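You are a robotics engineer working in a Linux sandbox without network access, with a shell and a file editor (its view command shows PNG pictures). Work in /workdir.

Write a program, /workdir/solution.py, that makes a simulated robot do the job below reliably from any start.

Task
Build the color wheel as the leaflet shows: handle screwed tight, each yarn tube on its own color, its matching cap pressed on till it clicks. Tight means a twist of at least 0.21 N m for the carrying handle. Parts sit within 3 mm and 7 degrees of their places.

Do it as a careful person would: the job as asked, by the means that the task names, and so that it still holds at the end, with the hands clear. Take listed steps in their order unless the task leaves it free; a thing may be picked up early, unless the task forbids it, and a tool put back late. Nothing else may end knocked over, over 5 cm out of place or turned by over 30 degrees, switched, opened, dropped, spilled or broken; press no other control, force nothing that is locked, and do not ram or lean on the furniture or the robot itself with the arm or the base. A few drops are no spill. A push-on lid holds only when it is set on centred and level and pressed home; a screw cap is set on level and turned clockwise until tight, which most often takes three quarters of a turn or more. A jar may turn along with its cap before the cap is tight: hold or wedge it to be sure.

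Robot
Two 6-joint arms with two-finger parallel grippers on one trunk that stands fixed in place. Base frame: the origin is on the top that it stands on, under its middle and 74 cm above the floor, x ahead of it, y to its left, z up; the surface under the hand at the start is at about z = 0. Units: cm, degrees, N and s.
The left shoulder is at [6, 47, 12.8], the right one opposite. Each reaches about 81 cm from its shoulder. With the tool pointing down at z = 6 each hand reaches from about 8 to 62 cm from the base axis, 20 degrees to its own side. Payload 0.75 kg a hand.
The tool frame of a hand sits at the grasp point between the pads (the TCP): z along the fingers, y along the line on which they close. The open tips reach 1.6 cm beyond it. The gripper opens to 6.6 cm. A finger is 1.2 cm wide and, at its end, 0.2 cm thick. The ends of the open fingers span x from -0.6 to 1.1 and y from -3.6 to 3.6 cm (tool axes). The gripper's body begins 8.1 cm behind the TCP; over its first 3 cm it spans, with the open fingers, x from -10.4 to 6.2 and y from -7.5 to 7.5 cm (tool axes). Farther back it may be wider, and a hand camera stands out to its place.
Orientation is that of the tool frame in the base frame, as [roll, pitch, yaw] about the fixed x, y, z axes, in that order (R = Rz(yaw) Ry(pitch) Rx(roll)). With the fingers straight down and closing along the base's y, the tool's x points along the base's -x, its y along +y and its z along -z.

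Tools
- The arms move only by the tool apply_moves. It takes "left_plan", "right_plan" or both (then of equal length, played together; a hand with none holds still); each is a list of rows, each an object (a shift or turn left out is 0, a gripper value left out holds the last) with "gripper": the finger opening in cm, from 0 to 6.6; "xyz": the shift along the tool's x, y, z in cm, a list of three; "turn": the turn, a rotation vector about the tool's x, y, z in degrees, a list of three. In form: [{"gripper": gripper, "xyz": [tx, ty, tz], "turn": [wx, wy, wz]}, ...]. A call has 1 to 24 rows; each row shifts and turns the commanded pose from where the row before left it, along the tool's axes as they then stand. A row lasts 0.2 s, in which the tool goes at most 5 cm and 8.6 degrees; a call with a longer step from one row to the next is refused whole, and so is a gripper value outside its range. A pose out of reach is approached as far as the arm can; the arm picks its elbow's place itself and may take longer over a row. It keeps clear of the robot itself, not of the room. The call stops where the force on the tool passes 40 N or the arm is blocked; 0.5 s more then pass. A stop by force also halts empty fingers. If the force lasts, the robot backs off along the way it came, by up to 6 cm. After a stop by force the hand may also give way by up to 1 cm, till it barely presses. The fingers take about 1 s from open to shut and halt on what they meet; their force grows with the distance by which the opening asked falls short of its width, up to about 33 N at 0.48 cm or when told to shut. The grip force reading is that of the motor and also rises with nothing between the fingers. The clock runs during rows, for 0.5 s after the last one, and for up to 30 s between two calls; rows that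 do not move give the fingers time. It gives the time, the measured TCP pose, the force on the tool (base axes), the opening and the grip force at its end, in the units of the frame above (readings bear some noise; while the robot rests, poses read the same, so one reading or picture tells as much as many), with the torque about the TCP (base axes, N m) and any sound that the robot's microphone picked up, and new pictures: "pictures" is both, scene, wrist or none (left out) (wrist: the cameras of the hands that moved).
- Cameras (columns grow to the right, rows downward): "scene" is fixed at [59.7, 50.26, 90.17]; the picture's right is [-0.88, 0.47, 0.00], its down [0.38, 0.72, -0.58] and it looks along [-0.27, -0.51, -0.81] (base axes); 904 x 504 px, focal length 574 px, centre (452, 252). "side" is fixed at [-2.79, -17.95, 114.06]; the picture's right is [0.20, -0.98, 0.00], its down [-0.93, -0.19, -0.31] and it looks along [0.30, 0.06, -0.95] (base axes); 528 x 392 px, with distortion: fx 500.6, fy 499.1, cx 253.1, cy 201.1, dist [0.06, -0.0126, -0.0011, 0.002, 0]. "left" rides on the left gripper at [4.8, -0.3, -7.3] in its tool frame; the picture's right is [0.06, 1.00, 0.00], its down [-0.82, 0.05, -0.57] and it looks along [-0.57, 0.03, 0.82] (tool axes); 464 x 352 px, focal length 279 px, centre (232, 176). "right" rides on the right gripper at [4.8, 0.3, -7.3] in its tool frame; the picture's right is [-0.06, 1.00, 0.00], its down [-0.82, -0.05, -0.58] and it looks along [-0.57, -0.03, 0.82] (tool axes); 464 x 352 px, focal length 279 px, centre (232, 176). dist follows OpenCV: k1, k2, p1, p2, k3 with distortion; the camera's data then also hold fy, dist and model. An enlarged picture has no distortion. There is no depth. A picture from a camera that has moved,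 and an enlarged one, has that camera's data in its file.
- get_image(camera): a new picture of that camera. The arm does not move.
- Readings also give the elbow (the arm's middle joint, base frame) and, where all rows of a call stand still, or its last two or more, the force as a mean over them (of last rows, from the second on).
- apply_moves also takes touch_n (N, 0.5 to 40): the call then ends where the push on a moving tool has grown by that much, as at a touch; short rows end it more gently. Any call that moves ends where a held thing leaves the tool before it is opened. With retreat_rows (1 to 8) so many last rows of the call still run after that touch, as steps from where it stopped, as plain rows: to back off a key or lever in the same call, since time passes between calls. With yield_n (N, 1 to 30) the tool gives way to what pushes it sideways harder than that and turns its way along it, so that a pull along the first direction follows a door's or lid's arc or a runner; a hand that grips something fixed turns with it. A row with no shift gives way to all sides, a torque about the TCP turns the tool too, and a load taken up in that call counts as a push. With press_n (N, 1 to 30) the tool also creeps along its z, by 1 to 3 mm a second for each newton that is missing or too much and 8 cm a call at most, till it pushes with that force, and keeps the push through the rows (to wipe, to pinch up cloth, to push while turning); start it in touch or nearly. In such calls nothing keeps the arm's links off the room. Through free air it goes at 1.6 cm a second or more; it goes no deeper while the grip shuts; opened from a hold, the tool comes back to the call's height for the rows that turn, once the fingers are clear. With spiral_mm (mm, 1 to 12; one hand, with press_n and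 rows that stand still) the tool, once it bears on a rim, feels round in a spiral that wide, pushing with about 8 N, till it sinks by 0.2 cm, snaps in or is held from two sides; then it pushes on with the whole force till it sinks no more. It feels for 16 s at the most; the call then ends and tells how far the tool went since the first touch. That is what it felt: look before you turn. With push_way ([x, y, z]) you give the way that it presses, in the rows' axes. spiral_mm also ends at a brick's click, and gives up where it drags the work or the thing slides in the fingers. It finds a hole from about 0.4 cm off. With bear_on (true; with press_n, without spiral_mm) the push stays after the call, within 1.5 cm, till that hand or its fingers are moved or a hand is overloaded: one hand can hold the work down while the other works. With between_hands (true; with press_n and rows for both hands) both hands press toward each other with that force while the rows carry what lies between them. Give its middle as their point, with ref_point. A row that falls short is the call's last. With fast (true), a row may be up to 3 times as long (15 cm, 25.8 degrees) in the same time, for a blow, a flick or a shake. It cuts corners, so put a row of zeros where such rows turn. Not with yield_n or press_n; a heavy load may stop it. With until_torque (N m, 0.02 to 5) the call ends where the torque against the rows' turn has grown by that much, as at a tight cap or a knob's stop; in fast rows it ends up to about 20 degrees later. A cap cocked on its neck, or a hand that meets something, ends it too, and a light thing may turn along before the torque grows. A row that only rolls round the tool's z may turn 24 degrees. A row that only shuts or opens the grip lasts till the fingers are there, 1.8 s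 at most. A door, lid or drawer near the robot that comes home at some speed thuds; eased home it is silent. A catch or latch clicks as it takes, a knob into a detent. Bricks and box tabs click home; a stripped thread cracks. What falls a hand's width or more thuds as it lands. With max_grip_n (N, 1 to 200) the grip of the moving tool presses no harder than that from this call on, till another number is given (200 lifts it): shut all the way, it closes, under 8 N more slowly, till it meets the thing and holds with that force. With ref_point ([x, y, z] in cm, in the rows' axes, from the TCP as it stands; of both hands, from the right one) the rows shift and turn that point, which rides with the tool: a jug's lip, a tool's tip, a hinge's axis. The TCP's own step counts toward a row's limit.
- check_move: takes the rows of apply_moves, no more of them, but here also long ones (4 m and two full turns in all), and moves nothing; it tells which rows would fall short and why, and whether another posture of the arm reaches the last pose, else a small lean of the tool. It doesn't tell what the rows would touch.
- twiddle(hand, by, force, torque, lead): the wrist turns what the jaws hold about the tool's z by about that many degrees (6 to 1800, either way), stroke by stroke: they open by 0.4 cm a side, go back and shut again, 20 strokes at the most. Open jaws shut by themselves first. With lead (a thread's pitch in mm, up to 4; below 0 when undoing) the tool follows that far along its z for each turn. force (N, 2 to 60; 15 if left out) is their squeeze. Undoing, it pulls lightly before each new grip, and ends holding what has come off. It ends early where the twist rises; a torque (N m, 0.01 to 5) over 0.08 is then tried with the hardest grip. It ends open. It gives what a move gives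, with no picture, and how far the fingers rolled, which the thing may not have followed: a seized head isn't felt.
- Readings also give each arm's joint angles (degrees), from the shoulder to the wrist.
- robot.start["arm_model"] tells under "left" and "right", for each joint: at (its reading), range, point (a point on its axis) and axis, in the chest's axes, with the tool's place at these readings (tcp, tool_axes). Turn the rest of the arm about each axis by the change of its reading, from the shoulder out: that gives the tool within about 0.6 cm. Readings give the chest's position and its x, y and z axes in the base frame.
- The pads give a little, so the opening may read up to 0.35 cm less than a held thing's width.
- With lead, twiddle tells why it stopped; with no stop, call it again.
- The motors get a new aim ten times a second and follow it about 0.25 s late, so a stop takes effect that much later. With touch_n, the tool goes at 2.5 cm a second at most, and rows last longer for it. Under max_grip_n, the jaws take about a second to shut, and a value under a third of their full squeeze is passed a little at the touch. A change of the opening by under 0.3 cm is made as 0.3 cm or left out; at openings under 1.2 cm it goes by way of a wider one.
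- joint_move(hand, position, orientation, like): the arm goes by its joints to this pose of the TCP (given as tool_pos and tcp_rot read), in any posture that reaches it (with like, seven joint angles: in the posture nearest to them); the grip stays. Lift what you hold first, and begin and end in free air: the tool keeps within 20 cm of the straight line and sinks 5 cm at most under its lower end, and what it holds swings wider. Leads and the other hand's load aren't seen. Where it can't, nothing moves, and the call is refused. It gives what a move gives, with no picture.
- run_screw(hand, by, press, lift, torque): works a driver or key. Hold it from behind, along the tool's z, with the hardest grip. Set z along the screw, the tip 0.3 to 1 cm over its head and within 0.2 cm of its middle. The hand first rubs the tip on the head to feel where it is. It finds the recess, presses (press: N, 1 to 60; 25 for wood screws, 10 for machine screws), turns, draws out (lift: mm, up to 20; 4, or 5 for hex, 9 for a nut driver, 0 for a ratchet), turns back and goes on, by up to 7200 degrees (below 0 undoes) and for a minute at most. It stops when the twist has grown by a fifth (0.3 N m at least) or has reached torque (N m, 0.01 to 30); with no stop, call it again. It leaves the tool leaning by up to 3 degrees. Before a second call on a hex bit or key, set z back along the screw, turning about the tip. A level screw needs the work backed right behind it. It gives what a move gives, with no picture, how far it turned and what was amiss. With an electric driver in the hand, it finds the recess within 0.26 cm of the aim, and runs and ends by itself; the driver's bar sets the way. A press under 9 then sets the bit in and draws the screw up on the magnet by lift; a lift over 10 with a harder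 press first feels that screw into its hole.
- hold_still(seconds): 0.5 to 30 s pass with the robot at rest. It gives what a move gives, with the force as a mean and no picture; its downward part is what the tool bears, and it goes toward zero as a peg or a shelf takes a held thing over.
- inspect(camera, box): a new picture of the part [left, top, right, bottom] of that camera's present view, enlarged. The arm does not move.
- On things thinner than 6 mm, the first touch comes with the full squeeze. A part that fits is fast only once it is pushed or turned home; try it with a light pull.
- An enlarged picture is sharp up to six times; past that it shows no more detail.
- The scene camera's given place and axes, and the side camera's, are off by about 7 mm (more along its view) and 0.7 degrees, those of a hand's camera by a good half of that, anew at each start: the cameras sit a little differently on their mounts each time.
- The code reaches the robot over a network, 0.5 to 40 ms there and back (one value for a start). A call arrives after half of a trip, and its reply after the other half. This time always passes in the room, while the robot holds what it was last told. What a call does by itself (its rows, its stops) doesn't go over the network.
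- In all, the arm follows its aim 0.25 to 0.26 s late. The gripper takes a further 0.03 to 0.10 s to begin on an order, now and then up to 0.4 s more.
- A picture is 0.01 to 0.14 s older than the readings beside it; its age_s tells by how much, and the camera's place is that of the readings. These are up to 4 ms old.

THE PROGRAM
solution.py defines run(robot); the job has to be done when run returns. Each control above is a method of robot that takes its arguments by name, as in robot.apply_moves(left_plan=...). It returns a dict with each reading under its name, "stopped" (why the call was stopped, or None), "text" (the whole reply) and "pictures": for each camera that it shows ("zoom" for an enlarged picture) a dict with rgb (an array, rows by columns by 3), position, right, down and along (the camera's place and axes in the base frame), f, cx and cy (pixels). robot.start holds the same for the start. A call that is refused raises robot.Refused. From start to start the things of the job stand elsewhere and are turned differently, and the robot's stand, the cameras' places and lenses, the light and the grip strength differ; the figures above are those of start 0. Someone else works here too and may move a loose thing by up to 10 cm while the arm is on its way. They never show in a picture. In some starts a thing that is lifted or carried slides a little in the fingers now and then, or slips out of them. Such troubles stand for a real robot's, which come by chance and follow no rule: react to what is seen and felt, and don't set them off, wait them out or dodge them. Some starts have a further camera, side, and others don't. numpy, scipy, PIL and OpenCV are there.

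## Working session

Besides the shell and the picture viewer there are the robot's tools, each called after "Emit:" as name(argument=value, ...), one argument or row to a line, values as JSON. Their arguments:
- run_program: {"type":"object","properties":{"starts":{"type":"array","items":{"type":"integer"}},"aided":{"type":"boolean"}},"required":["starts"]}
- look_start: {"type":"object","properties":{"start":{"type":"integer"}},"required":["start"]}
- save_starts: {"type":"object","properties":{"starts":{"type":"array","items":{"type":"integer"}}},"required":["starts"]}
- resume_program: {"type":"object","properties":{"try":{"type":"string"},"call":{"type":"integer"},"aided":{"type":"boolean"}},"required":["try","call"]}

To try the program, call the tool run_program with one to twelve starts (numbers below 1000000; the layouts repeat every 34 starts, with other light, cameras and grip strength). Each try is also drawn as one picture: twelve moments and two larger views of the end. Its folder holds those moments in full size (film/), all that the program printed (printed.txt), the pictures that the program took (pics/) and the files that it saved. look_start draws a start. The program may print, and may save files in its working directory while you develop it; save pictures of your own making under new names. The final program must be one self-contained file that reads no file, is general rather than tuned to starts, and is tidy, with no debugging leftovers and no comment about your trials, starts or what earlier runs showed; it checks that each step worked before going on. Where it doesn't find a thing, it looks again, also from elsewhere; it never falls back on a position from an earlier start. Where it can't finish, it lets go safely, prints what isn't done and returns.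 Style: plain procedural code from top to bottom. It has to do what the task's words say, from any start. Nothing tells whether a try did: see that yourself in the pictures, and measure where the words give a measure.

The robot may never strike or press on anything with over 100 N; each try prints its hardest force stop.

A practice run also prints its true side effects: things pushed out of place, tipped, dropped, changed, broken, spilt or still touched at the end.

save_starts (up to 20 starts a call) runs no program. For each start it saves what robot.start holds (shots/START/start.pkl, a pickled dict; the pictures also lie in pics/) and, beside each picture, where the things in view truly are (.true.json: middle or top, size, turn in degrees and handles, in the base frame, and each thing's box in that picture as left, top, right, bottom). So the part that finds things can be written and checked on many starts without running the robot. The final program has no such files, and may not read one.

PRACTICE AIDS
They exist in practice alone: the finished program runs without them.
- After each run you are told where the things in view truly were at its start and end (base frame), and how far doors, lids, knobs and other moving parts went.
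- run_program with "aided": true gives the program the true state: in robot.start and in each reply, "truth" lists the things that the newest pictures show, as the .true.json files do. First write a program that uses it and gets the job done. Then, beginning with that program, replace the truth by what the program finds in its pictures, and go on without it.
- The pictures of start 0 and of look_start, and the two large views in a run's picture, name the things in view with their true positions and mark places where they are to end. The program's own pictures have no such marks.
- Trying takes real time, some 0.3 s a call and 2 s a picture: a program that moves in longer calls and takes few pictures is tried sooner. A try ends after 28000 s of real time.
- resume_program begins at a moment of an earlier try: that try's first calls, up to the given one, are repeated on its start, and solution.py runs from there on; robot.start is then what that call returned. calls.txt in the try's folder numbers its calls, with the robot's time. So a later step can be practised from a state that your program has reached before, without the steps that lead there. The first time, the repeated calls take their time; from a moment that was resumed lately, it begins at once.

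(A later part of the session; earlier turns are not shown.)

Emit:
resume_program(
  try="042_start237",
  call=235,
  aided=true,
)

```text
start 237: the program ran to its end; ended at 270 s after 4 calls; force stops 0; side effects: wheel handle is still touched; picture: runs/043_start237/film.png
truly, at the start (base frame, cm): color wheel base middle [33.9, 7.6, 4.3], turned 10.0 degrees; long spacer middle [46.5, -21.1, 2.9], turned 13.0 degrees; tube guide plate middle [24.7, -29.4, 2.2], turned -82.0 degrees; red yarn tube middle [23.6, 27.4, 5.6], turned -33.0 degrees; orange yarn tube middle [22.1, 40.6, 5.6], turned -36.0 degrees; yellow yarn tube middle [32.6, 26.5, 5.6], turned -64.0 degrees; green yarn tube middle [19.9, 32.6, 5.6], turned -124.0 degrees; blue yarn tube middle [45.6, 26.9, 5.6], turned -135.0 degrees; purple yarn tube middle [33.2, 38.3, 5.6], turned -26.0 degrees; carrying handle middle [46.3, -12.7, 2.2], turned -26.0 degrees; red tube cap middle [37.8, 27.4, 1.6], turned -162.0 degrees; orange tube cap middle [26.6, 51.4, 1.6], turned 165.0 degrees; yellow tube cap middle [32.1, 44.8, 1.6], turned 53.0 degrees; green tube cap middle [35.0, 53.7, 1.6], turned -103.0 degrees; blue tube cap middle [20.2, 47.1, 1.6], turned 9.0 degrees; purple tube cap middle [47.9, 36.1, 1.2], turned -111.0 degrees
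truly, at the end (base frame, cm): color wheel base middle [33.9, 7.6, 4.3], turned 10.0 degrees; long spacer middle [33.9, 7.6, 3.1], turned 28.0 degrees; tube guide plate middle [33.9, 7.6, 6.2], turned 8.0 degrees; red yarn tube middle [23.6, 27.4, 5.6], turned -33.0 degrees; orange yarn tube middle [22.1, 40.6, 5.6], turned -36.0 degrees; yellow yarn tube middle [32.6, 26.5, 5.6], turned -64.0 degrees; green yarn tube middle [19.9, 32.6, 5.6], turned -124.0 degrees; blue yarn tube middle [45.6, 26.9, 5.6], turned -135.0 degrees; purple yarn tube middle [33.2, 38.3, 5.6], turned -26.0 degrees; carrying handle middle [34.0, 7.6, 11.3], turned 26.0 degrees; red tube cap middle [37.8, 27.4, 1.6], turned -162.0 degrees; orange tube cap middle [26.6, 51.4, 1.6], turned 165.0 degrees; yellow tube cap middle [32.1, 44.8, 1.6], turned 53.0 degrees; green tube cap middle [35.0, 53.7, 1.6], turned -103.0 degrees; blue tube cap middle [20.2, 47.1, 1.6], turned 9.0 degrees; purple tube cap middle [47.9, 36.1, 1.2], turned -111.0 degrees
{'left_tool_pos': [33.67, 7.09, 14.33], 'left_tcp_rot': [178.3, 1.9, 150.1], 'left_contact_force': [1.3, -1.6, 1.3], 'left_wrist_torque': [0.02, 0.1, -0.1], 'left_gripper_width': 3.04, 'left_grip_force': 19.8, 'left_elbow': [16.21, 31.7, 37.2]}
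right [([34.0, 7.6, 11.3], 0, 26.0)]
scene [([34.0, 7.6, 11.3], 0, 26.0)]
left [([34.0, 7.6, 11.3], 0, 26.0)]
```

Emit:
resume_program(
  try="042_start237",
  call=238,
  aided=true,
)

```text
start 237: the program ran to its end; ended at 279 s after 4 calls; force stops 0; side effects: wheel handle is still touched; picture: runs/044_start237/film.png
truly, at the start (base frame, cm): color wheel base middle [33.9, 7.6, 4.3], turned 10.0 degrees; long spacer middle [46.5, -21.1, 2.9], turned 13.0 degrees; tube guide plate middle [24.7, -29.4, 2.2], turned -82.0 degrees; red yarn tube middle [23.6, 27.4, 5.6], turned -33.0 degrees; orange yarn tube middle [22.1, 40.6, 5.6], turned -36.0 degrees; yellow yarn tube middle [32.6, 26.5, 5.6], turned -64.0 degrees; green yarn tube middle [19.9, 32.6, 5.6], turned -124.0 degrees; blue yarn tube middle [45.6, 26.9, 5.6], turned -135.0 degrees; purple yarn tube middle [33.2, 38.3, 5.6], turned -26.0 degrees; carrying handle middle [46.3, -12.7, 2.2], turned -26.0 degrees; red tube cap middle [37.8, 27.4, 1.6], turned -162.0 degrees; orange tube cap middle [26.6, 51.4, 1.6], turned 165.0 degrees; yellow tube cap middle [32.1, 44.8, 1.6], turned 53.0 degrees; green tube cap middle [35.0, 53.7, 1.6], turned -103.0 degrees; blue tube cap middle [20.2, 47.1, 1.6], turned 9.0 degrees; purple tube cap middle [47.9, 36.1, 1.2], turned -111.0 degrees
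truly, at the end (base frame, cm): color wheel base middle [33.9, 7.6, 4.3], turned 10.0 degrees; tube guide plate middle [33.9, 7.6, 6.2], turned 8.0 degrees; red yarn tube middle [23.6, 27.4, 5.6], turned -33.0 degrees; orange yarn tube middle [22.1, 40.6, 5.6], turned -36.0 degrees; yellow yarn tube middle [32.6, 26.5, 5.6], turned -64.0 degrees; green yarn tube middle [19.9, 32.6, 5.6], turned -124.0 degrees; blue yarn tube middle [45.6, 26.9, 5.6], turned -135.0 degrees; purple yarn tube middle [33.2, 38.3, 5.6], turned -26.0 degrees; carrying handle middle [34.1, 8.1, 11.8], turned -158.0 degrees; red tube cap middle [37.8, 27.4, 1.6], turned -162.0 degrees; orange tube cap middle [26.6, 51.4, 1.6], turned 165.0 degrees; yellow tube cap middle [32.1, 44.8, 1.6], turned 53.0 degrees; green tube cap middle [35.0, 53.7, 1.6], turned -103.0 degrees; blue tube cap middle [20.2, 47.1, 1.6], turned 9.0 degrees; purple tube cap middle [47.9, 36.1, 1.2], turned -111.0 degrees; color wheel leaflet middle [60.8, 10.1, 13.3], turned -89.0 degrees
{'left_tool_pos': [34.06, 7.5, 14.82], 'left_tcp_rot': [-179.6, -2.2, -34.0], 'left_contact_force': [-5.2, 6.0, -1.9], 'left_wrist_torque': [-0.13, 0.01, 0.03], 'left_gripper_width': 3.04, 'left_grip_force': 19.8, 'left_elbow': [16.31, 32.3, 37.6]}
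right [([34.1, 8.1, 11.8], 1, -158.0)]
scene [([34.1, 8.1, 11.8], 1, -158.0)]
left [([34.1, 8.1, 11.8], 1, -158.0)]
```

```bash
cd /workdir; wc -l src/*; cat src/90_steps.py
```

```text
   155 src/10_geom.py
   168 src/20_motion.py
   130 src/30_camera.py
   128 src/40_wheel.py
   204 src/50_parts.py
   198 src/55_room.py
   123 src/60_start.py
   284 src/65_find.py
   203 src/68_check.py
   193 src/70_grasp.py
   109 src/75_take.py
   163 src/80_gauge.py
   342 src/90_steps.py
  2400 total


# ---------------------------------------------------------------- the steps of the job

THREAD, PITCH = 0.5, 0.125      # how far the handle sinks as it is screwed on, in all and with each turn
TIGHT = 0.27                    # N m beyond the wrist's own friction
ATTEMPTS = 18


def seating_pose(world, arm):
    """The tool pose that puts the held part on its seat."""
    part = arm.held.part
    p, axes = seat_of(world, part)
    return tool_for(arm.held, p, matching_axes(part.axes, new_part(part.kind, None, p, axes)))


def hover(world, arm, *heights):
    """Take the held part through these heights over its first touch with its seat."""
    p, tool = seating_pose(world, arm)
    for height in heights:
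        glide(arm, p + (ENTRY[arm.held.part.kind] + height) * UP, tool, step=1.5, rest=1)


def line_up(world, arm):
    """Come down to just over the first touch, again and again until the part's lower end is well centred."""
    part = arm.held.part
    for tolerance in (0.07, 0.08, 0.1, 0.12, 0.15):
        hover(world, arm, 0.55, 0.25)
        lower_end = part.p + BODY[part.kind][0][1] * part.axes[:, 2]
        if norm((lower_end - seat_of(world, part)[0])[:2]) < tolerance:
            return
        hover(world, arm, 1.4, 0.9)


def insert(world, arm, postures):
    """Bring the held part down onto its seat; where it meets a rim it is lifted and gauged anew."""
    part = arm.held.part
    seat = seat_of(world, part)[0]
    rest = THREAD * (part.kind == 'handle')
    hover(world, arm, 1.8)
    gauge(world, arm, postures, seat)
    for _ in range(4):
        hover(world, arm, 1.3, 0.9)
        gauge(world, arm, postures, seat)
        line_up(world, arm)
        p, tool = seating_pose(world, arm)
        lower(arm, p + (rest - 0.1) * UP, tool, 0.5)
        check_grip(arm)
        if part.p[2] - seat[2] - rest < (0.7 if part.kind == 'cap' else 0.45):
            return
        hover(world, arm, 1.8)
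    arm.held.spoilt = part.kind != 'plate'
    raise Trouble(f'the {part.name} does not go onto its seat')


def press(arm):
    """Push straight down, harder step by step, until there is a click; whether the push became a firm one."""
    p, axes = arm.p, arm.axes
    for force in range(6, 37, 5):
        q = joints_for(arm, at_height(p, arm.p[2]), axes, arm.q)
        if arm.clicks or arm.force[2] > 26 or arm.p[2] < p[2] - 2 or q is None:
            break
        follow(arm, [q + force * push_torques(q) * SOFTNESS], step=12, rest=1, free=False)
    return arm.force[2] > 22


def twist(arm):
    """Turn the held handle clockwise as far as the wrist goes; whether the torque ended the stroke."""
    handle, path, q = arm.held.part, [], arm.q
    for angle in range(8, 330, 8):
        sunk = handle.p - (0.05 + PITCH * angle / 360) * UP
        q = joints_for(arm, *tool_for(arm.held, sunk, rot_z(-angle) @ handle.axes), q)
        if not comfortable(q, 3) or q[5] > 160:
            break
        path.append(q)
    return bool(path and follow(arm, path, turn=8, free=False, until_torque=0.2)['stopped'])


def tighten(arm, friction):
    """Turn on by small steps; whether the torque at rest has been high enough three times."""
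    firm = 0
    for _ in range(12):
        if firm == 3 or not comfortable(arm.q, 0):
            break
        aim = arm.aim + [0, 0, 0, 0, 0, 2.5]
        play(arm, rows_to(arm, [aim]))
        arm.aim = aim
        firm += arm.torque[2] > friction + TIGHT
    return firm == 3


def regrip_handle(world, arm, force):
    """Open, turn the wrist back and close on the handle's knob again; gives the wrist's friction."""
    handle = world.handle
    arm.held = None
    set_grip(arm, 4.8)
    handle.p = at_height(world.wheel, np.clip(handle.p[2] - SEAT_HEIGHT['handle'], 0, THREAD) + SEAT_HEIGHT['handle'])
    handle.axes = np.eye(3)
    p = tool_for(new_hold(handle, 0, GRIP_HEIGHTS['handle'][0]), handle.p, handle.axes)[0]
    q = joints_for(arm, p + UP, tool_down(heading(arm.axes[:, 0])), arm.q)
    if q is None:
        raise Trouble('the handle is out of reach')
    follow(arm, [back for back in joint_line(q, np.array([*q[:5], -160])) if comfortable(back, 3)] or [q], turn=16)
    friction = np.clip(abs(arm.torque[2]), 0.08, 0.2)
    glide(arm, p, tool_down(heading(arm.axes[:, 0])))
    set_grip(arm, 0, force)
    handle.p = at_height(arm.p, handle.p[2])
    arm.held = hold_between(arm.p, arm.axes, handle, handle)
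    check_grip(arm)
    return friction


def screw_on(world, arm):
    """Screw the held handle down, stroke by stroke; whether it got tight."""
    force, friction = GRIP_FORCE['handle'], 0.15
    for _ in range(9):
        if twist(arm):
            if tighten(arm, friction):
                return True
            force += 4
        friction = regrip_handle(world, arm, force)
    return False


def offset_from_seat(world, part):
    """How far a part is beside its seat and over it, and how much it leans."""
    offset = part.p - seat_of(world, part)[0]
    return norm(offset[:2]), offset[2], angle_between(part.axes[:, 2], UP)


def on_its_seat(world, part):
    beside, over, lean = offset_from_seat(world, part)
    return beside < 0.6 and abs(over) < 1.0 and lean < 10


def judge(world, part, views, pressed=False):
    """Note from views of its seat whether a part is done, is lost or needs more work."""
    if not measure(world, part, views):
        lose(part, seat_of(world, part)[0])
        raise Trouble(f'the {part.name} is not to be seen on its seat')
    beside, over, lean = offset_from_seat(world, part)
    if part.kind == 'cap':
        part.done = on_its_seat(world, part) and (part.fastened or pressed and over < 0.3)
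    elif part.kind == 'handle':
        part.done = on_its_seat(world, part) and part.fastened and (over < 0.3 or part.mendings > 0)
    else:
        part.done = beside < 0.35 and over < 0.25 and lean < 6
    if not part.done:
        raise Trouble(f'the {part.name} is not home yet')


def fasten_handle(world, arm):
    """Screw on the handle that is held on its stud, and look at the result."""
    try:
        park(world, arm.other)
        world.handle.fastened = screw_on(world, arm)
    finally:
        let_go(arm)
    judge(world, world.handle, views_round_wheel(world, 2))


def seat(world, stance):
    """Carry the held part to its seat, fasten it there and look at the result."""
    arm, part = stance.arm, stance.hold.part
    postures = watch_postures(world, stance)
    carry(world, stance)
    arm.clicks = 0
    insert(world, arm, postures)
    if part.kind == 'handle':
        return fasten_handle(world, arm)
    if part.kind == 'cap':
        press(arm)
    let_go(arm)
    part.fastened = arm.clicks > 0
    judge(world, part, watch(world, arm, postures, field_of(part, stance.p)))


def fasten(world, part):
    """Screw on the handle that already stands on its stud, or press a cap home with the shut fingers."""
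    heights = {'handle': GRIP_HEIGHTS['handle'][0], 'cap': BODY['cap'][0][2] + 1.1}
    stances = [find_stance(world, arm, new_hold(part, lean, heights[part.kind]), part.p, np.eye(3))
               for arm in world.arms for lean in ((0,) if part.kind == 'handle' else LEANS[:3])]
    if not any(stances):
        raise Trouble(f'neither arm reaches the {part.name}')
    stance = min(filter(None, stances), key=lambda stance: stance.cost)
    arm = stance.arm
    stance.width *= part.kind == 'handle'
    travel(world, arm, stance.back, stance.width)
    arm.stance, arm.clicks = stance, 0
    p, tool = pose_at(arm, stance.q)
    glide(arm, p + UP, tool, step=2)
    glide(arm, p, tool)
    if part.kind == 'handle':
        park(world, arm.other)
        regrip_handle(world, arm, GRIP_FORCE['handle'])
        return fasten_handle(world, arm)
    pressed = press(arm)
    let_go(arm)
    part.fastened |= arm.clicks > 0
    judge(world, part, views_round_wheel(world, 2), pressed)


def recover(world):
    """Bring the hands clear, and find again what has been lost."""
    for arm in world.arms:
        if arm.held:
            play(arm, [{}] * 4)
            if not gripping(arm):
                lose(arm.held.part, arm.p)
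                arm.held = None
        if arm.stance and arm.held:
            stance, arm.stance = arm.stance, None
            glide(arm, at_height(arm.p, pose_at(arm, stance.above)[0][2]))
        elif arm.stance:
            let_go(arm)
    if world.wheel_lost:
        refind_wheel(world)
    for part in world.parts:
        if part.p is None and (world.plate.done or not part.color) and norm((part.last - seat_of(world, part)[0])[:2]) < 2:
            measure(world, part, views_round_wheel(world, 2))
    search(world)


def blocker_of(world, part):
    """The nearest loose part that may keep the fingers from this one and can itself be taken."""
    nearby = [other for other in loose_parts(world) if other is not part and norm(other.p - part.p) < 12]
    for other in sorted(nearby, key=lambda other: norm(other.p - part.p)):
        if taking_stances(world, other):
            return other
    lose(part, part.p)
    raise Trouble(f'there is no way to take the {part.name}')


def advance(world, part):
    """One move of a part: onto its seat if an arm can put it there, else to a better place."""
    holder = next((arm for arm in world.arms if arm.held), None)
    part = holder.held.part if holder else part
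    if part.p is None:
        raise Trouble(f'the {part.name} is not to be found')
    if not holder and on_its_seat(world, part) and (part.fastened or part.mendings < 2):
        part.mendings += 1
        if part.kind in ('cap', 'handle'):
            return fasten(world, part)
        return judge(world, part, views_round_wheel(world, 2))
    if not (holder or part.oriented or part.kind in ('spacer', 'plate') or part.axes[2, 2] > 0.8):
        examine(world, part)
    takes = [Record(arm=holder, hold=holder.held, cost=0)] if holder else taking_stances(world, part)
    if not takes:
        return advance(world, blocker_of(world, part))
    taking, leaving, final = plan_move(world, part, takes)
    if holder or take(world, taking):
        (seat if final else put_down)(world, leaving)


def work_on(world, part, finished):
    """Move a part on until finished() holds, mending what goes wrong on the way."""
    troubled, world.setbacks = False, 0
    for _ in range(ATTEMPTS):
        try:
            if troubled:
                recover(world)
            troubled = False
            if not finished():
                advance(world, part)
            if finished():
                return
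        except (Trouble, ValueError) as trouble:
            print(f'{part.name}: {trouble}')
            troubled, world.setbacks = True, world.setbacks + 1
    raise Trouble(f'gave up on the {part.name}')


def get_bearings(world):
    """Calibrate the arms and find everything on the table."""
    for attempts_left in (2, 1, 0):
        try:
            views = calibrate(world)
            views += survey(world, 12, earlier=views)
            break
        except Trouble:
            if not attempts_left:
                raise
    find_fixtures(world, views)
    for part in world.parts:
        part.last = np.array([33, 25 if part.color else -35, 0])
    detect(world, world.parts, views)
    search(world)


def check_all(world):
    """Look once more at the finished wheel; what no longer shows on its seat is lost."""
    views = views_round_wheel(world, 4)
    for part in world.parts[:1:-1]:
        capped = any(other.done and other.kind == 'cap' and other.color == part.color for other in neighbours(world, part))
        if not capped and not (measure(world, part, views) and on_its_seat(world, part)):
            lose(part, seat_of(world, part)[0])


def lies_ready(world, part):
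    """Whether a part is off the wheel base, where the plate would cover it; the handle has to stand as well."""
    return part.p is None or (len(free_arms(world)) == 2 and distance_from_post(world, part) > WHEEL_RADIUS
                              and (upright(part) or part is not world.handle))


def build(world):
    get_bearings(world)
    for part in world.parts[2:]:
        work_on(world, part, lambda: lies_ready(world, part))
    for _ in range(2):
        for part in world.parts:
            work_on(world, part, lambda: part.done)
        check_all(world)
        if all(part.done for part in world.parts):
            return


def wind_up(world, arm):
    """Put down what the arm still holds, and park it."""
    if arm.held and gripping(arm):
        try:
            arm.held.spoilt = True
            put_down(world, plan_move(world, arm.held.part, [Record(arm=arm, hold=arm.held, cost=0)])[1])
        except Trouble:
            lower(arm, at_height(arm.p, 1), arm.axes, 0.5)
    if arm.held or arm.stance:
        let_go(arm)
    park(world, arm)


def run(robot):
    world = new_world(robot)
    try:
        build(world)
    except Exception as trouble:
        print(f'Stopped: {trouble}.')
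    for arm in world.arms:
        try:
            wind_up(world, arm)
        except Trouble as trouble:
            print(f'The {arm.name} arm is not parked: {trouble}.')
    undone = [part.name for part in world.parts if not part.done]
    print('Not done: ' + ', '.join(undone) + '.' if undone else 'The color wheel is built.')
```

```bash
cd /workdir; cat src/10_geom.py src/20_motion.py src/75_take.py src/80_gauge.py
```

```text
import itertools
import math
import re
from types import SimpleNamespace as Record

import cv2
import numpy as np
from scipy.optimize import least_squares
from scipy.signal import fftconvolve
from scipy.spatial.distance import cdist
from scipy.spatial.transform import Rotation

# ---------------------------------------------------------------- the robot (cm, degrees)

SHOULDER = {'left': np.array([6, 47, 12.8]), 'right': np.array([6, -47, 12.8])}
JOINT_SIGN = {'left': np.array([-1, 1, 1, -1, 1, -1.]), 'right': np.ones(6)}
UPPER_ARM, FOREARM, HAND, ELBOW_BEND = 30.585, 30.0, 19.972, 11.227
JOINT_LOW = np.array([-175, -104, 2, -175, -105, -175.])
JOINT_HIGH = np.array([175, 70, 178, 175, 126, 175.])
PARKED = np.array([0, -35, 100, 0, 100, 0.])
OPEN = 6.6
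UP = np.array([0, 0, 1.])


class Trouble(Exception):
    """A step went wrong in a way that a fresh attempt may mend."""


# ---------------------------------------------------------------- geometry

def rot_y(angle):
    c, s = math.cos(math.radians(angle)), math.sin(math.radians(angle))
    return np.array([[c, 0, s], [0, 1, 0], [-s, 0, c]])


def rot_z(angle):
    c, s = math.cos(math.radians(angle)), math.sin(math.radians(angle))
    return np.array([[c, -s, 0], [s, c, 0], [0, 0, 1]])


def turn_matrix(vector):
    return cv2.Rodrigues(np.radians(np.asarray(vector, float)))[0]


def turn_vector(matrix):
    return Rotation.from_matrix(matrix).as_rotvec(degrees=True)


def wrap(angle, period=360):
    return (angle + period / 2) % period - period / 2


def norm(v):
    return float(np.linalg.norm(v))


def unit(v):
    return v / np.maximum(np.linalg.norm(v, axis=-1, keepdims=True), 1e-9)


def heading(v):
    return math.degrees(math.atan2(v[1], v[0]))


def direction(angle):
    return rot_z(angle)[:, 0]


def angle_between(a, b):
    return math.degrees(math.acos(np.clip(unit(a) @ unit(b), -1, 1)))


def turn_onto(a, b):
    """The shortest rotation that takes direction a to direction b."""
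    axis = np.cross(a, b)
    if norm(axis) < 1e-9:
        axis = np.cross(a, [0.3, 0.8, 0.5])
    return turn_matrix(unit(axis) * angle_between(a, b))


def at_height(point, z):
    return np.array([point[0], point[1], z], float)


# ---------------------------------------------------------------- kinematics

def skeleton(q):
    """Elbow, wrist, TCP (from the shoulder) and tool axes at joint angles q."""
    waist = rot_z(q[0])
    elbow = UPPER_ARM * waist @ rot_y(q[1] + ELBOW_BEND)[:, 2]
    fore = waist @ rot_y(q[1] + q[2])
    wrist = elbow + FOREARM * fore[:, 2]
    axes = fore @ rot_z(q[3]) @ rot_y(q[4]) @ rot_z(q[5])
    return elbow, wrist, wrist + HAND * axes[:, 2], axes


def forward(shoulder, q):
    _, _, tcp, axes = skeleton(q)
    return shoulder + tcp, axes


def inverse(shoulder, p, axes, near=None):
    """Joint angles for a tool pose, or None; the wrist bends downward unless near says otherwise."""
    w = p - HAND * axes[:, 2] - shoulder
    d = norm(w)
    if not 8 < d < UPPER_ARM + FOREARM - 0.01:
        return None
    line = math.degrees(math.atan2(math.hypot(w[0], w[1]), w[2]))
    upper = line - math.degrees(math.acos((UPPER_ARM ** 2 + d * d - FOREARM ** 2) / (2 * UPPER_ARM * d)))
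    fore = line + math.degrees(math.acos((FOREARM ** 2 + d * d - UPPER_ARM ** 2) / (2 * FOREARM * d)))
    m = (rot_z(heading(w)) @ rot_y(fore)).T @ axes
    q = np.array([heading(w), upper - ELBOW_BEND, fore - upper + ELBOW_BEND, heading(m[:, 2]),
                  math.degrees(math.acos(min(1, max(-1, m[2, 2])))), heading([-m[2, 0], m[2, 1]])])
    if near is None:
        return q
    flipped = np.array([*q[:3], q[3] + 180, -q[4], q[5] + 180])
    q, flipped = near + wrap(q - near), near + wrap(flipped - near)
    return q if np.abs(q - near).sum() <= np.abs(flipped - near).sum() else flipped


def comfortable(q, margin=6):
    """Whether a posture keeps away from the joint limits and from a straight elbow or wrist."""
    return (q is not None and bool(np.all(q > JOINT_LOW + margin) and np.all(q < JOINT_HIGH - margin))
            and q[2] > 21 + 2.5 * margin and abs(q[3]) < 116 - margin
            and 12 + margin < q[4] < 126 - margin + 22 * min(0, math.cos(math.radians(q[5]))))


def strain(q):
    """How awkward a posture is, from 0 to a few units."""
    return (q[3] / 90) ** 2 + (q[5] / 160) ** 4 + max(0, (55 - q[2]) / 20) ** 2 + max(0, (40 - q[4]) / 20) ** 2


def tool_down(yaw, lean=0.0):
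    """Tool axes with the camera toward the heading yaw; a lean tips the hand's body that way too."""
    return rot_z(yaw) @ rot_y(lean) @ np.diag([1., -1, -1])


def push_torques(q):
    """What each joint has to exert (N m) for the TCP to push straight down with 1 N."""
    height = forward(0, q)[0][2]
    return np.array([height - forward(0, q + turn)[0][2] for turn in np.eye(6)]) / math.radians(1) / 100


def weight_torques(q):
    """What the arm's own weight loads each joint with (N m)."""
    elbow, wrist, _, axes = skeleton(q)
    side = rot_z(q[0])[:, 1]
    fore = (wrist - elbow) / FOREARM
    hinge = axes @ rot_z(-q[5])[:, 1]
    moment = 0.35 * 3 * axes[:, 2] + 0.6 * (11 * axes[:, 2] - 2.5 * axes[:, 0])
    about_elbow = moment + 1.41 * FOREARM * fore
    about_shoulder = about_elbow + 2.24 * elbow
    pull = [0.0981 * np.array([-m[1], m[0], 0]) for m in (about_shoulder, about_elbow, moment)]
    return np.array([0, pull[0] @ side, pull[1] @ side, pull[2] @ fore, pull[2] @ hinge, 0])


# ---------------------------------------------------------------- moving an arm
#
# An arm's record holds its motor readings (motors), the pose last commanded (aim) and its
# calibration (error); q, p and axes are the true joint angles and tool pose that follow.

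ERROR_SPREAD = np.array([1.0, 1.0, 1.0, 2.0, 2.0, 2.0,      # joint zeros
                         0.25, 0.25, 0.15,                  # shoulder
                         0.4, 0.4, 0.4, 0.35, 0.35, 0.2,    # camera place and turn
                         0.01])                             # focal length
SLACK = np.array([0.07, 0.2, 0.3, 0.15, 0.3, 0.4])          # smaller setbacks don't reverse a joint
SOFTNESS = np.array([0, 0.135, 0.15, 0.8, 0.2, 0])          # degrees that a joint gives for each N m


def new_arm(robot, name):
    arm = Record(robot=robot, name=name, error=np.zeros(len(ERROR_SPREAD)), side=np.ones(6),
                 band=np.array([0.22, 0.15, 0.45, 0.15, 0.13, 0.28]), balance=np.ones(3), held=None, other=None,
                 stance=None, clicks=0, first_picture=robot.start['pictures'][name])
    take_readings(arm, robot.start)
    arm.aim = arm.motors - sag(arm.motors)
    return arm


def shoulder_of(arm):
    return SHOULDER[arm.name] + arm.error[6:9]


def joints_for(arm, p, axes, near=None):
    return inverse(shoulder_of(arm), p, axes, near)


def pose_at(arm, q):
    return forward(shoulder_of(arm), q)


def take_readings(arm, reply):
    key = arm.name + '_'
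    joints = np.delete(np.array(reply[key + 'joint angles'], float), 2) * JOINT_SIGN[arm.name]
    axes = Rotation.from_euler('xyz', reply[key + 'tcp_rot'], degrees=True).as_matrix()
    finer = inverse(SHOULDER[arm.name], np.array(reply[key + 'tool_pos']), axes, joints)
    arm.motors = finer if finer is not None and np.abs(finer - joints).max() < 1 else joints
    arm.width = reply[key + 'gripper_width']
    arm.force = np.array(reply.get(key + 'mean force', reply[key + 'contact_force']), float)
    arm.torque = np.array(reply[key + 'wrist_torque'], float)
    update_pose(arm)


def update_pose(arm):
    arm.q = arm.motors + arm.error[:6]
    arm.p, arm.axes = pose_at(arm, arm.q)
    if arm.held:
        arm.held.part.p, arm.held.part.axes = arm.p + arm.axes @ arm.held.p, arm.axes @ arm.held.axes


def sag(q):
    return weight_torques(q) * SOFTNESS


def resting_aim(arm, q):
    """The aim under which the joints rest at q, given their weight and the way they last turned."""
    band = arm.band + np.abs(weight_torques(q)) * [0, 0.075, 0, 0, 0, 0]
    return q - sag(q) + arm.side * band


def play(arm, rows, **options):
    try:
        reply = arm.robot.apply_moves(**{arm.name + '_plan': rows}, **options)
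    except arm.robot.Refused as refusal:
        raise Trouble(f'a move of the {arm.name} arm was refused: {refusal}') from None
    take_readings(arm, reply)
    take_readings(arm.other, reply)
    arm.clicks += len(re.findall('heard.*(snap|click)', reply['text']))
    return reply


def rows_to(arm, aims):
    """Rows that lead the commanded pose through these motor angles."""
    rows = []
    p, axes = forward(0, arm.aim)
    for aim in aims:
        p1, axes1 = forward(0, aim)
        rows.append({'xyz': (axes.T @ (p1 - p)).tolist(), 'turn': turn_vector(axes.T @ axes1).tolist()})
        p, axes = p1, axes1
    return rows


def aims_for(arm, goals):
    """Motor aims that bring the joints through these angles."""
    aims, farthest = [], arm.motors
    for goal in goals:
        arm.side = np.where((goal - farthest) * arm.side < -SLACK, -arm.side, arm.side)
        farthest = np.where((goal - farthest) * arm.side > 0, goal, farthest)
        aims.append(resting_aim(arm, goal))
    return aims


def pace(path, step, turn):
    """Points along a joint path, at most step cm and turn degrees apart and closer at both ends."""
    poses = [forward(0, q) for q in path]
    cost = [max(norm(b[0] - a[0]) / step, norm(turn_vector(a[1].T @ b[1])) / turn, 1e-6)
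            for a, b in zip(poses, poses[1:])]
    along = np.concatenate([[0], np.cumsum(cost)])
    if along[-1] <= 0.4:
        return [path[-1]]
    count = max(2, math.ceil(along[-1] + 1.1))
    weights = np.ones(count)
    weights[0], weights[-1] = 0.55, 0.35
    marks = np.cumsum(weights) / weights.sum() * along[-1]
    path = np.array(path)
    return list(np.stack([np.interp(marks, along, path[:, j]) for j in range(6)], 1))


def too_long(rows, times=1):
    return any(norm(row['xyz']) > 4.9 * times or norm(row['turn']) > 8.4 * times for row in rows)


def follow(arm, path, step=3.0, turn=6.0, grip=None, rest=0, free=True, **options):
    """Run along a path of true joint angles; a move through free air also teaches where the aim lies."""
    goals = [q - arm.error[:6] for q in pace([arm.q] + list(path), step, turn)]
    former_side = arm.side
    aims = aims_for(arm, goals)
    while too_long(rows_to(arm, aims), 1 if options else 3):
        aims = [aim for before, after in zip([arm.aim] + aims, aims) for aim in ((before + after) / 2, after)]
    aims += [aims[-1]] * rest
    for first in range(0, len(aims), 24):
        rows = rows_to(arm, aims[first:first + 24])
        if grip is not None and first == 0:
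            rows[0]['gripper'] = grip
        reply = play(arm, rows, **options, **({'fast': True} if too_long(rows) else {}))
        if reply['stopped']:
            arm.aim = arm.motors - sag(arm.motors)
            if 'until_torque' in options:
                return reply
            raise Trouble(f'the {arm.name} arm was stopped: {reply["stopped"]}')
        arm.aim = aims[first + len(rows) - 1]
    if free:
        beyond = arm.motors - goals[-1]
        arm.band = np.clip(arm.band - 0.1 * (arm.side != former_side) * np.clip(beyond * arm.side, -0.4, 0.4), 0, 1)
        arm.aim = arm.aim + beyond - 0.35 * np.clip(beyond, -0.4, 0.4)
    return reply


def straight_path(arm, p, axes, start=None):
    """Joint angles along the straight line to a pose, or None where it leaves the arm's reach."""
    q = arm.q if start is None else start
    p0, axes0 = pose_at(arm, q)
    turn = turn_vector(axes0.T @ axes)
    count = max(1, math.ceil(norm(p - p0) / 1.5), math.ceil(norm(turn) / 6))
    path = []
    for t in np.arange(1, count + 1) / count:
        q = joints_for(arm, p0 + t * (p - p0), axes0 @ turn_matrix(t * turn), q)
        if q is None or np.any(q < JOINT_LOW + 2) or np.any(q > JOINT_HIGH - 2):
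            return None
        path.append(q)
    return path


def glide(arm, p, axes=None, **options):
    path = straight_path(arm, p, arm.axes if axes is None else axes)
    if path is None:
        raise Trouble(f'the {arm.name} arm does not reach {np.round(p, 1)}')
    return follow(arm, path, **options)


def set_grip(arm, width, force=None):
    options = {} if force is None else {'max_grip_n': force}
    return play(arm, [{'gripper': width}], **options)



# ---------------------------------------------------------------- taking and leaving parts

def gripping(arm):
    return 2.1 < arm.width < thickness(arm.held.part) + 0.3


def check_grip(arm):
    if not gripping(arm):
        raise Trouble(f'the {arm.held.part.name} is not held well: the opening is {arm.width:.1f} cm')


def matching_axes(axes, part):
    """The axes nearest to the given ones that, by its symmetry, describe the part as it is."""
    up = part.axes[:, 2] * (np.sign(part.axes[:, 2] @ axes[:, 2]) if part.kind == 'spacer' else 1)
    axes = turn_onto(axes[:, 2], up) @ axes
    return axes @ rot_z(wrap(heading(axes.T @ part.axes[:, 0]), 60)) if part.kind == 'plate' else axes


def refit_neighbours(world, part, view):
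    for other in neighbours(world, part):
        if not other.done and norm((other.p - part.p)[:2]) < 8 and in_picture(view, project(view, other.p), 15):
            trial = Record(**vars(other))
            if fit_pose(trial, [view], neighbours(world, other), (0.8, 0.4, 0.2), near_pose(other, 0.5, 2)) > 0.6:
                other.p = trial.p


def take(world, stance):
    """Go for a part, close the fingers on it and lift it; False if a closer look calls for a new plan."""
    arm, part = stance.arm, stance.hold.part
    travel(world, arm, stance.back, stance.width)
    view = look(arm)
    refit(world, part, [view])
    if part.kind == 'cap' and not part.oriented and right_way_round(world, part, view) < 0:
        examine(world, part)
        return False
    watch_for_strays(world, view, part.p)
    refit_neighbours(world, part, view)
    axes = matching_axes(stance.axes, part)
    p, tool = tool_for(stance.hold, part.p, axes)
    way = straight_path(arm, p, tool)
    if (way is None or norm(part.p - stance.p) > 1.5 or angle_between(axes[:, 2], stance.axes[:, 2]) > 12
            or clearance(world, arm, way, hand_balls(stance.width), [part]).min() < 0):
        return False
    arm.stance = stance
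    part.shunned.append(tool)
    glide(arm, p - 1.8 * tool[:, 2], tool, step=2)
    refit(world, part, [look(arm)], 0.35)
    p, tool = tool_for(stance.hold, part.p, matching_axes(axes, part))
    for back in (0.9, 0):
        glide(arm, p - back * tool[:, 2], tool, free=back > 0)
        if (p - arm.p) @ tool[:, 2] > back + 0.5:
            raise Trouble(f'the fingers met something on their way to the {part.name}')
    set_grip(arm, 0, GRIP_FORCE[part.kind])
    part.axes = matching_axes(axes, part)
    hold = hold_between(arm.p, arm.axes, part, part)
    hold.p[1], hold.axes = 0, turn_onto(hold.axes[:, 2], hold.axes[:, 2] * [1, 0, 1]) @ hold.axes
    arm.held = hold
    check_grip(arm)
    overhang = BODY['plate'][0][0] + 0.4 - distance_from_post(world, part)
    if world.plate.done and part.p[2] < PLATE_LEVEL - 1 and overhang > 0:
        glide(arm, arm.p + 0.6 * UP + overhang * unit(at_height(part.p - world.wheel, 0)), step=1)
    glide(arm, at_height(arm.p, pose_at(arm, stance.above)[0][2]), step=1.5)
    check_grip(arm)
    arm.stance, part.shunned, part.false_leads, part.mendings = None, [], [], 0
    return True


def carry(world, stance):
    travel(world, stance.arm, stance.above)
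    check_grip(stance.arm)
    stance.arm.stance = stance


def lower(arm, p, axes, step):
    """Come down to a tool pose by small steps, or until something holds the tool back."""
    top = arm.p[2] - p[2]
    for height in np.linspace(top, 0, max(1, math.ceil(top / step)) + 1)[1:]:
        before = arm.p[2]
        glide(arm, p + height * UP, axes, free=False)
        if arm.p[2] - p[2] - height > 1.3 * step and before - arm.p[2] < 0.45 * step:
            return


def let_go(arm):
    """Open the fingers and draw the hand back along them."""
    arm.held = None
    set_grip(arm, arm.stance.width if arm.stance else OPEN)
    arm.stance = None
    for back in np.arange(BACK, 0, -1):
        path = straight_path(arm, arm.p - back * arm.axes[:, 2], arm.axes)
        if path and comfortable(path[-1], 1):
            follow(arm, path, step=2)
            return


def put_down(world, stance):
    arm, part = stance.arm, stance.hold.part
    carry(world, stance)
    watch_for_strays(world, refit_in_hand(arm), stance.p)
    p, tool = tool_for(arm.held, stance.p, turn_onto(part.axes[:, 2], stance.axes[:, 2]) @ part.axes)
    glide(arm, p + 1.4 * UP, tool, step=1.5)
    glide(arm, p + 0.7 * UP, tool)
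    lower(arm, p - 0.8 * UP, tool, 0.25)
    let_go(arm)
    if part.kind == 'cap' and part.axes[2, 2] > 0.6:    # let go on its edge, it tips down flat
        edge = min(body_points(part)[0], key=lambda point: point[2])
        part.p, part.axes = edge + thickness(part) / 2 * unit(at_height(part.p - edge, 0)) + 0.8 * UP, np.eye(3)


# ---------------------------------------------------------------- gauging over the wheel
#
# Each view is first tied to the wheel's pattern and the plate. What is then measured in it holds
# for the wheel, whatever is left of the arms' errors.

def landmarks(world, view, reach, others):
    """Known points of the wheel and of the fitted plate and handle, with their pixels and normals in a view."""
    pixels = max(2, round(reach * view.f / norm(view.place - at_height(world.wheel, 0))))
    local, found, normals = sector_edges(view, world.wheel, pixels)
    points = on_wheel(world.wheel, local)
    keep = sample(open_area(view), found, True, 0) > 0 if len(found) else np.zeros(0, bool)
    for other in others:
        keep &= ~hidden_by(other, view.place, points, 0.3)
    marks = [(points[keep], found[keep], normals[keep])]
    for part in (world.plate, world.handle):
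        if part.done:
            local, found, normals, _ = find_edges(view, part, reach, [other for other in others if other is not part])
            marks.append((part.p + local @ part.axes.T, found, normals))
    return [np.concatenate(x) for x in zip(*marks)]


def carried_view(view, before, after):
    """The view as it would be had it moved along with a frame from one pose to another."""
    turn = after[1] @ before[1].T
    return Record(**{**vars(view), 'place': after[0] + turn @ (view.place - before[0]), 'axes': turn @ view.axes,
                     'tool': (after[0] + turn @ (view.tool[0] - before[0]), turn @ view.tool[1])})


def anchored(world, view, pivot):
    """The view, shifted so that the landmarks show where they are known to be; None if they do not."""
    others = [part for part in world.parts if part.p is not None and norm((part.p - world.wheel)[:2]) < 16]

    def shifted(x):
        return carried_view(view, (pivot, np.eye(3)), (pivot + x[:3], turn_matrix(x[3:])))

    def misses(x):
        return ((project(shifted(x), points) - found) * normals).sum(1) * scale

    def residuals(x):
        return np.concatenate([softened(misses(x), reach), x / [0.4, 0.4, 0.2, 0.6, 0.6, 1]])

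    x, scale = np.zeros(6), norm(view.place - pivot) / view.f
    for prepare in (open_area, smoothed, color_labels):
        prepare(view)
    for reach in (0.8, 0.4, 0.2, 0.1, 0.06):
        points, found, normals = landmarks(world, shifted(x), reach, others)
        if len(points) < 22:
            return None
        x = least_squares(residuals, x, max_nfev=10).x
    return shifted(x) if np.mean(np.abs(misses(x)) < 0.02 + scale) > 0.6 else None


def mask_fingers(view, arm, sides=(-1, 1)):
    for side in sides:
        corners = (FINGER_OUTLINE + [0, arm.width / 2 - 0.1, 0]) * [1.15, side, 1]
        cover(open_area(view), view, arm.p + corners @ arm.axes.T)


def field_of(part, seat):
    """The middle and the half height of what a view of a part's seat has to show."""
    return (at_height(seat, 7.5), 8.5) if part.color else (at_height(seat, 5), 11)


def watch_postures(world, stance):
    """Two postures from which the other arm sees the part over its seat, from different sides."""
    arm, part = stance.arm, stance.hold.part
    target = stance.p + (ENTRY[part.kind] + BODY[part.kind][0][1] + 1) * UP
    marks = target + np.vstack([circle(1.5, z, np.arange(0, 360, 60))[0] for z in (0, 2)])
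    standing = [other for other in obstacles(world, [part]) if other.done and other.kind != 'plate']
    hand, radii = balls_at(arm, [stance.q], HAND_BALLS)
    postures, sides = [], []

    def cost(place):
        hidden = np.any([marks[:, 0] > np.inf] + [hidden_by(other, place, marks, -0.1) for other in standing], 0).mean()
        beside = np.linalg.norm(np.cross(hand[0] - target, unit(place - target)), axis=1) - radii
        side = unit(at_height(place - target, 0))
        along_pads = abs(side @ stance.tool[:, 0])
        if part.kind == 'cap':
            angle = 8 * min(along_pads - 0.6, 0) ** 2 + (3 * (side @ sides[0]) ** 2 if sides else 3 * (along_pads - 0.7) ** 2)
        else:
            angle = 3 * (side @ sides[0] if sides else along_pads) ** 2
        return 4 * hidden + max(0, 2 - beside.min()) + angle + norm(place - target) / 30

    for _ in range(2):
        q = best_view(world, arm.other, field_of(part, stance.p)[0], (24, 30), (52, 64), cost, [stance.q, stance.above])
        if q is None:
            raise Trouble(f'the {arm.other.name} hand finds no place to watch from')
        postures.append(q)
        sides.append(unit(at_height(hand_camera(arm.other.name, arm.other.error, q)[0] - target, 0)))
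    return postures


def watch(world, arm, postures, field):
    """Views by the other arm's camera, tied to the landmarks; each notes where the watched hand was."""
    views = []
    for q in sorted(postures, key=lambda q: norm(q - arm.other.q)):
        if norm(q - arm.other.q) > 3:
            travel(world, arm.other, q, OPEN, make_way=False)
        view = closeup(arm.other, *field)
        view.watched = arm.p, arm.axes
        mask_fingers(view, arm)
        views.append(anchored(world, view, field[0]))
    if not any(views):
        world.wheel_lost = True
        raise Trouble('the wheel base is not where it was')
    return list(filter(None, views))


def gauge(world, arm, postures, seat):
    """Measure the held part against the wheel, and take the result for its place in the hand."""
    part = arm.held.part
    views = watch(world, arm, postures, field_of(part, seat))
    views = [carried_view(view, view.watched, (arm.p, arm.axes)) for view in views]
    for view in views if part.color else ():    # a colored part shows well against the far finger
        view.free = None
        mask_fingers(view, arm, [np.sign((view.place - arm.p) @ arm.axes[:, 1])])
    own = anchored(world, look(arm), at_height(seat, 6)) if part.kind != 'plate' else None
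    if own and part.kind == 'cap':
        views.append(own)

    def belief(p, axes):
        centred = [(p - own.tool[0]) @ own.tool[1][:, 1] / 0.12] if own else []
        return *centred, axes[:, 2] @ arm.axes[:, 1] / 0.015

    pose = swung_fit(arm, views, neighbours(world, part), (1.2, 0.6, 0.3, 0.15, 0.1, 0.06), belief, 0.37)
    if pose is None:
        arm.held.spoilt = part.kind != 'plate'
        raise Trouble(f'the {part.name} does not sit in the hand as it should')
    correct_hold(arm, pose)


def measure(world, part, views):
    """Fit a part that should stand on its seat; whether the views show it there or nearly there."""
    trial = new_part(part.kind, part.color, *seat_of(world, part))
    others = neighbours(world, part)
    share = fit_pose(trial, views, others, (0.6, 0.3, 0.15, 0.1, 0.06), near_pose(trial, 0.4, 3))
    if share < 0.4 or presence(trial, views, others) < 0.25:
        return False
    part.p, part.axes, part.oriented = trial.p, trial.axes, True
    return True


def views_round_wheel(world, count):
    """Slanting views of the wheel from different sides, tied to the landmarks."""
    middle, places, views = at_height(world.wheel, 7), [], []

    def cost(place):
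        return sum(4 * math.exp(-norm(place - earlier) / 14) for earlier in places)

    arms = free_arms(world)
    for arm in (arms[k * len(arms) // count] for k in range(count)):
        q = best_view(world, arm, middle, (26, 32), (40, 52), cost)
        if q is not None:
            travel(world, arm, q, OPEN)
            view = closeup(arm, middle, 12)
            places.append(view.place)
            views.append(anchored(world, view, middle))
    if not any(views):
        world.wheel_lost = True
        raise Trouble('the wheel base is not where it was')
    return list(filter(None, views))
```

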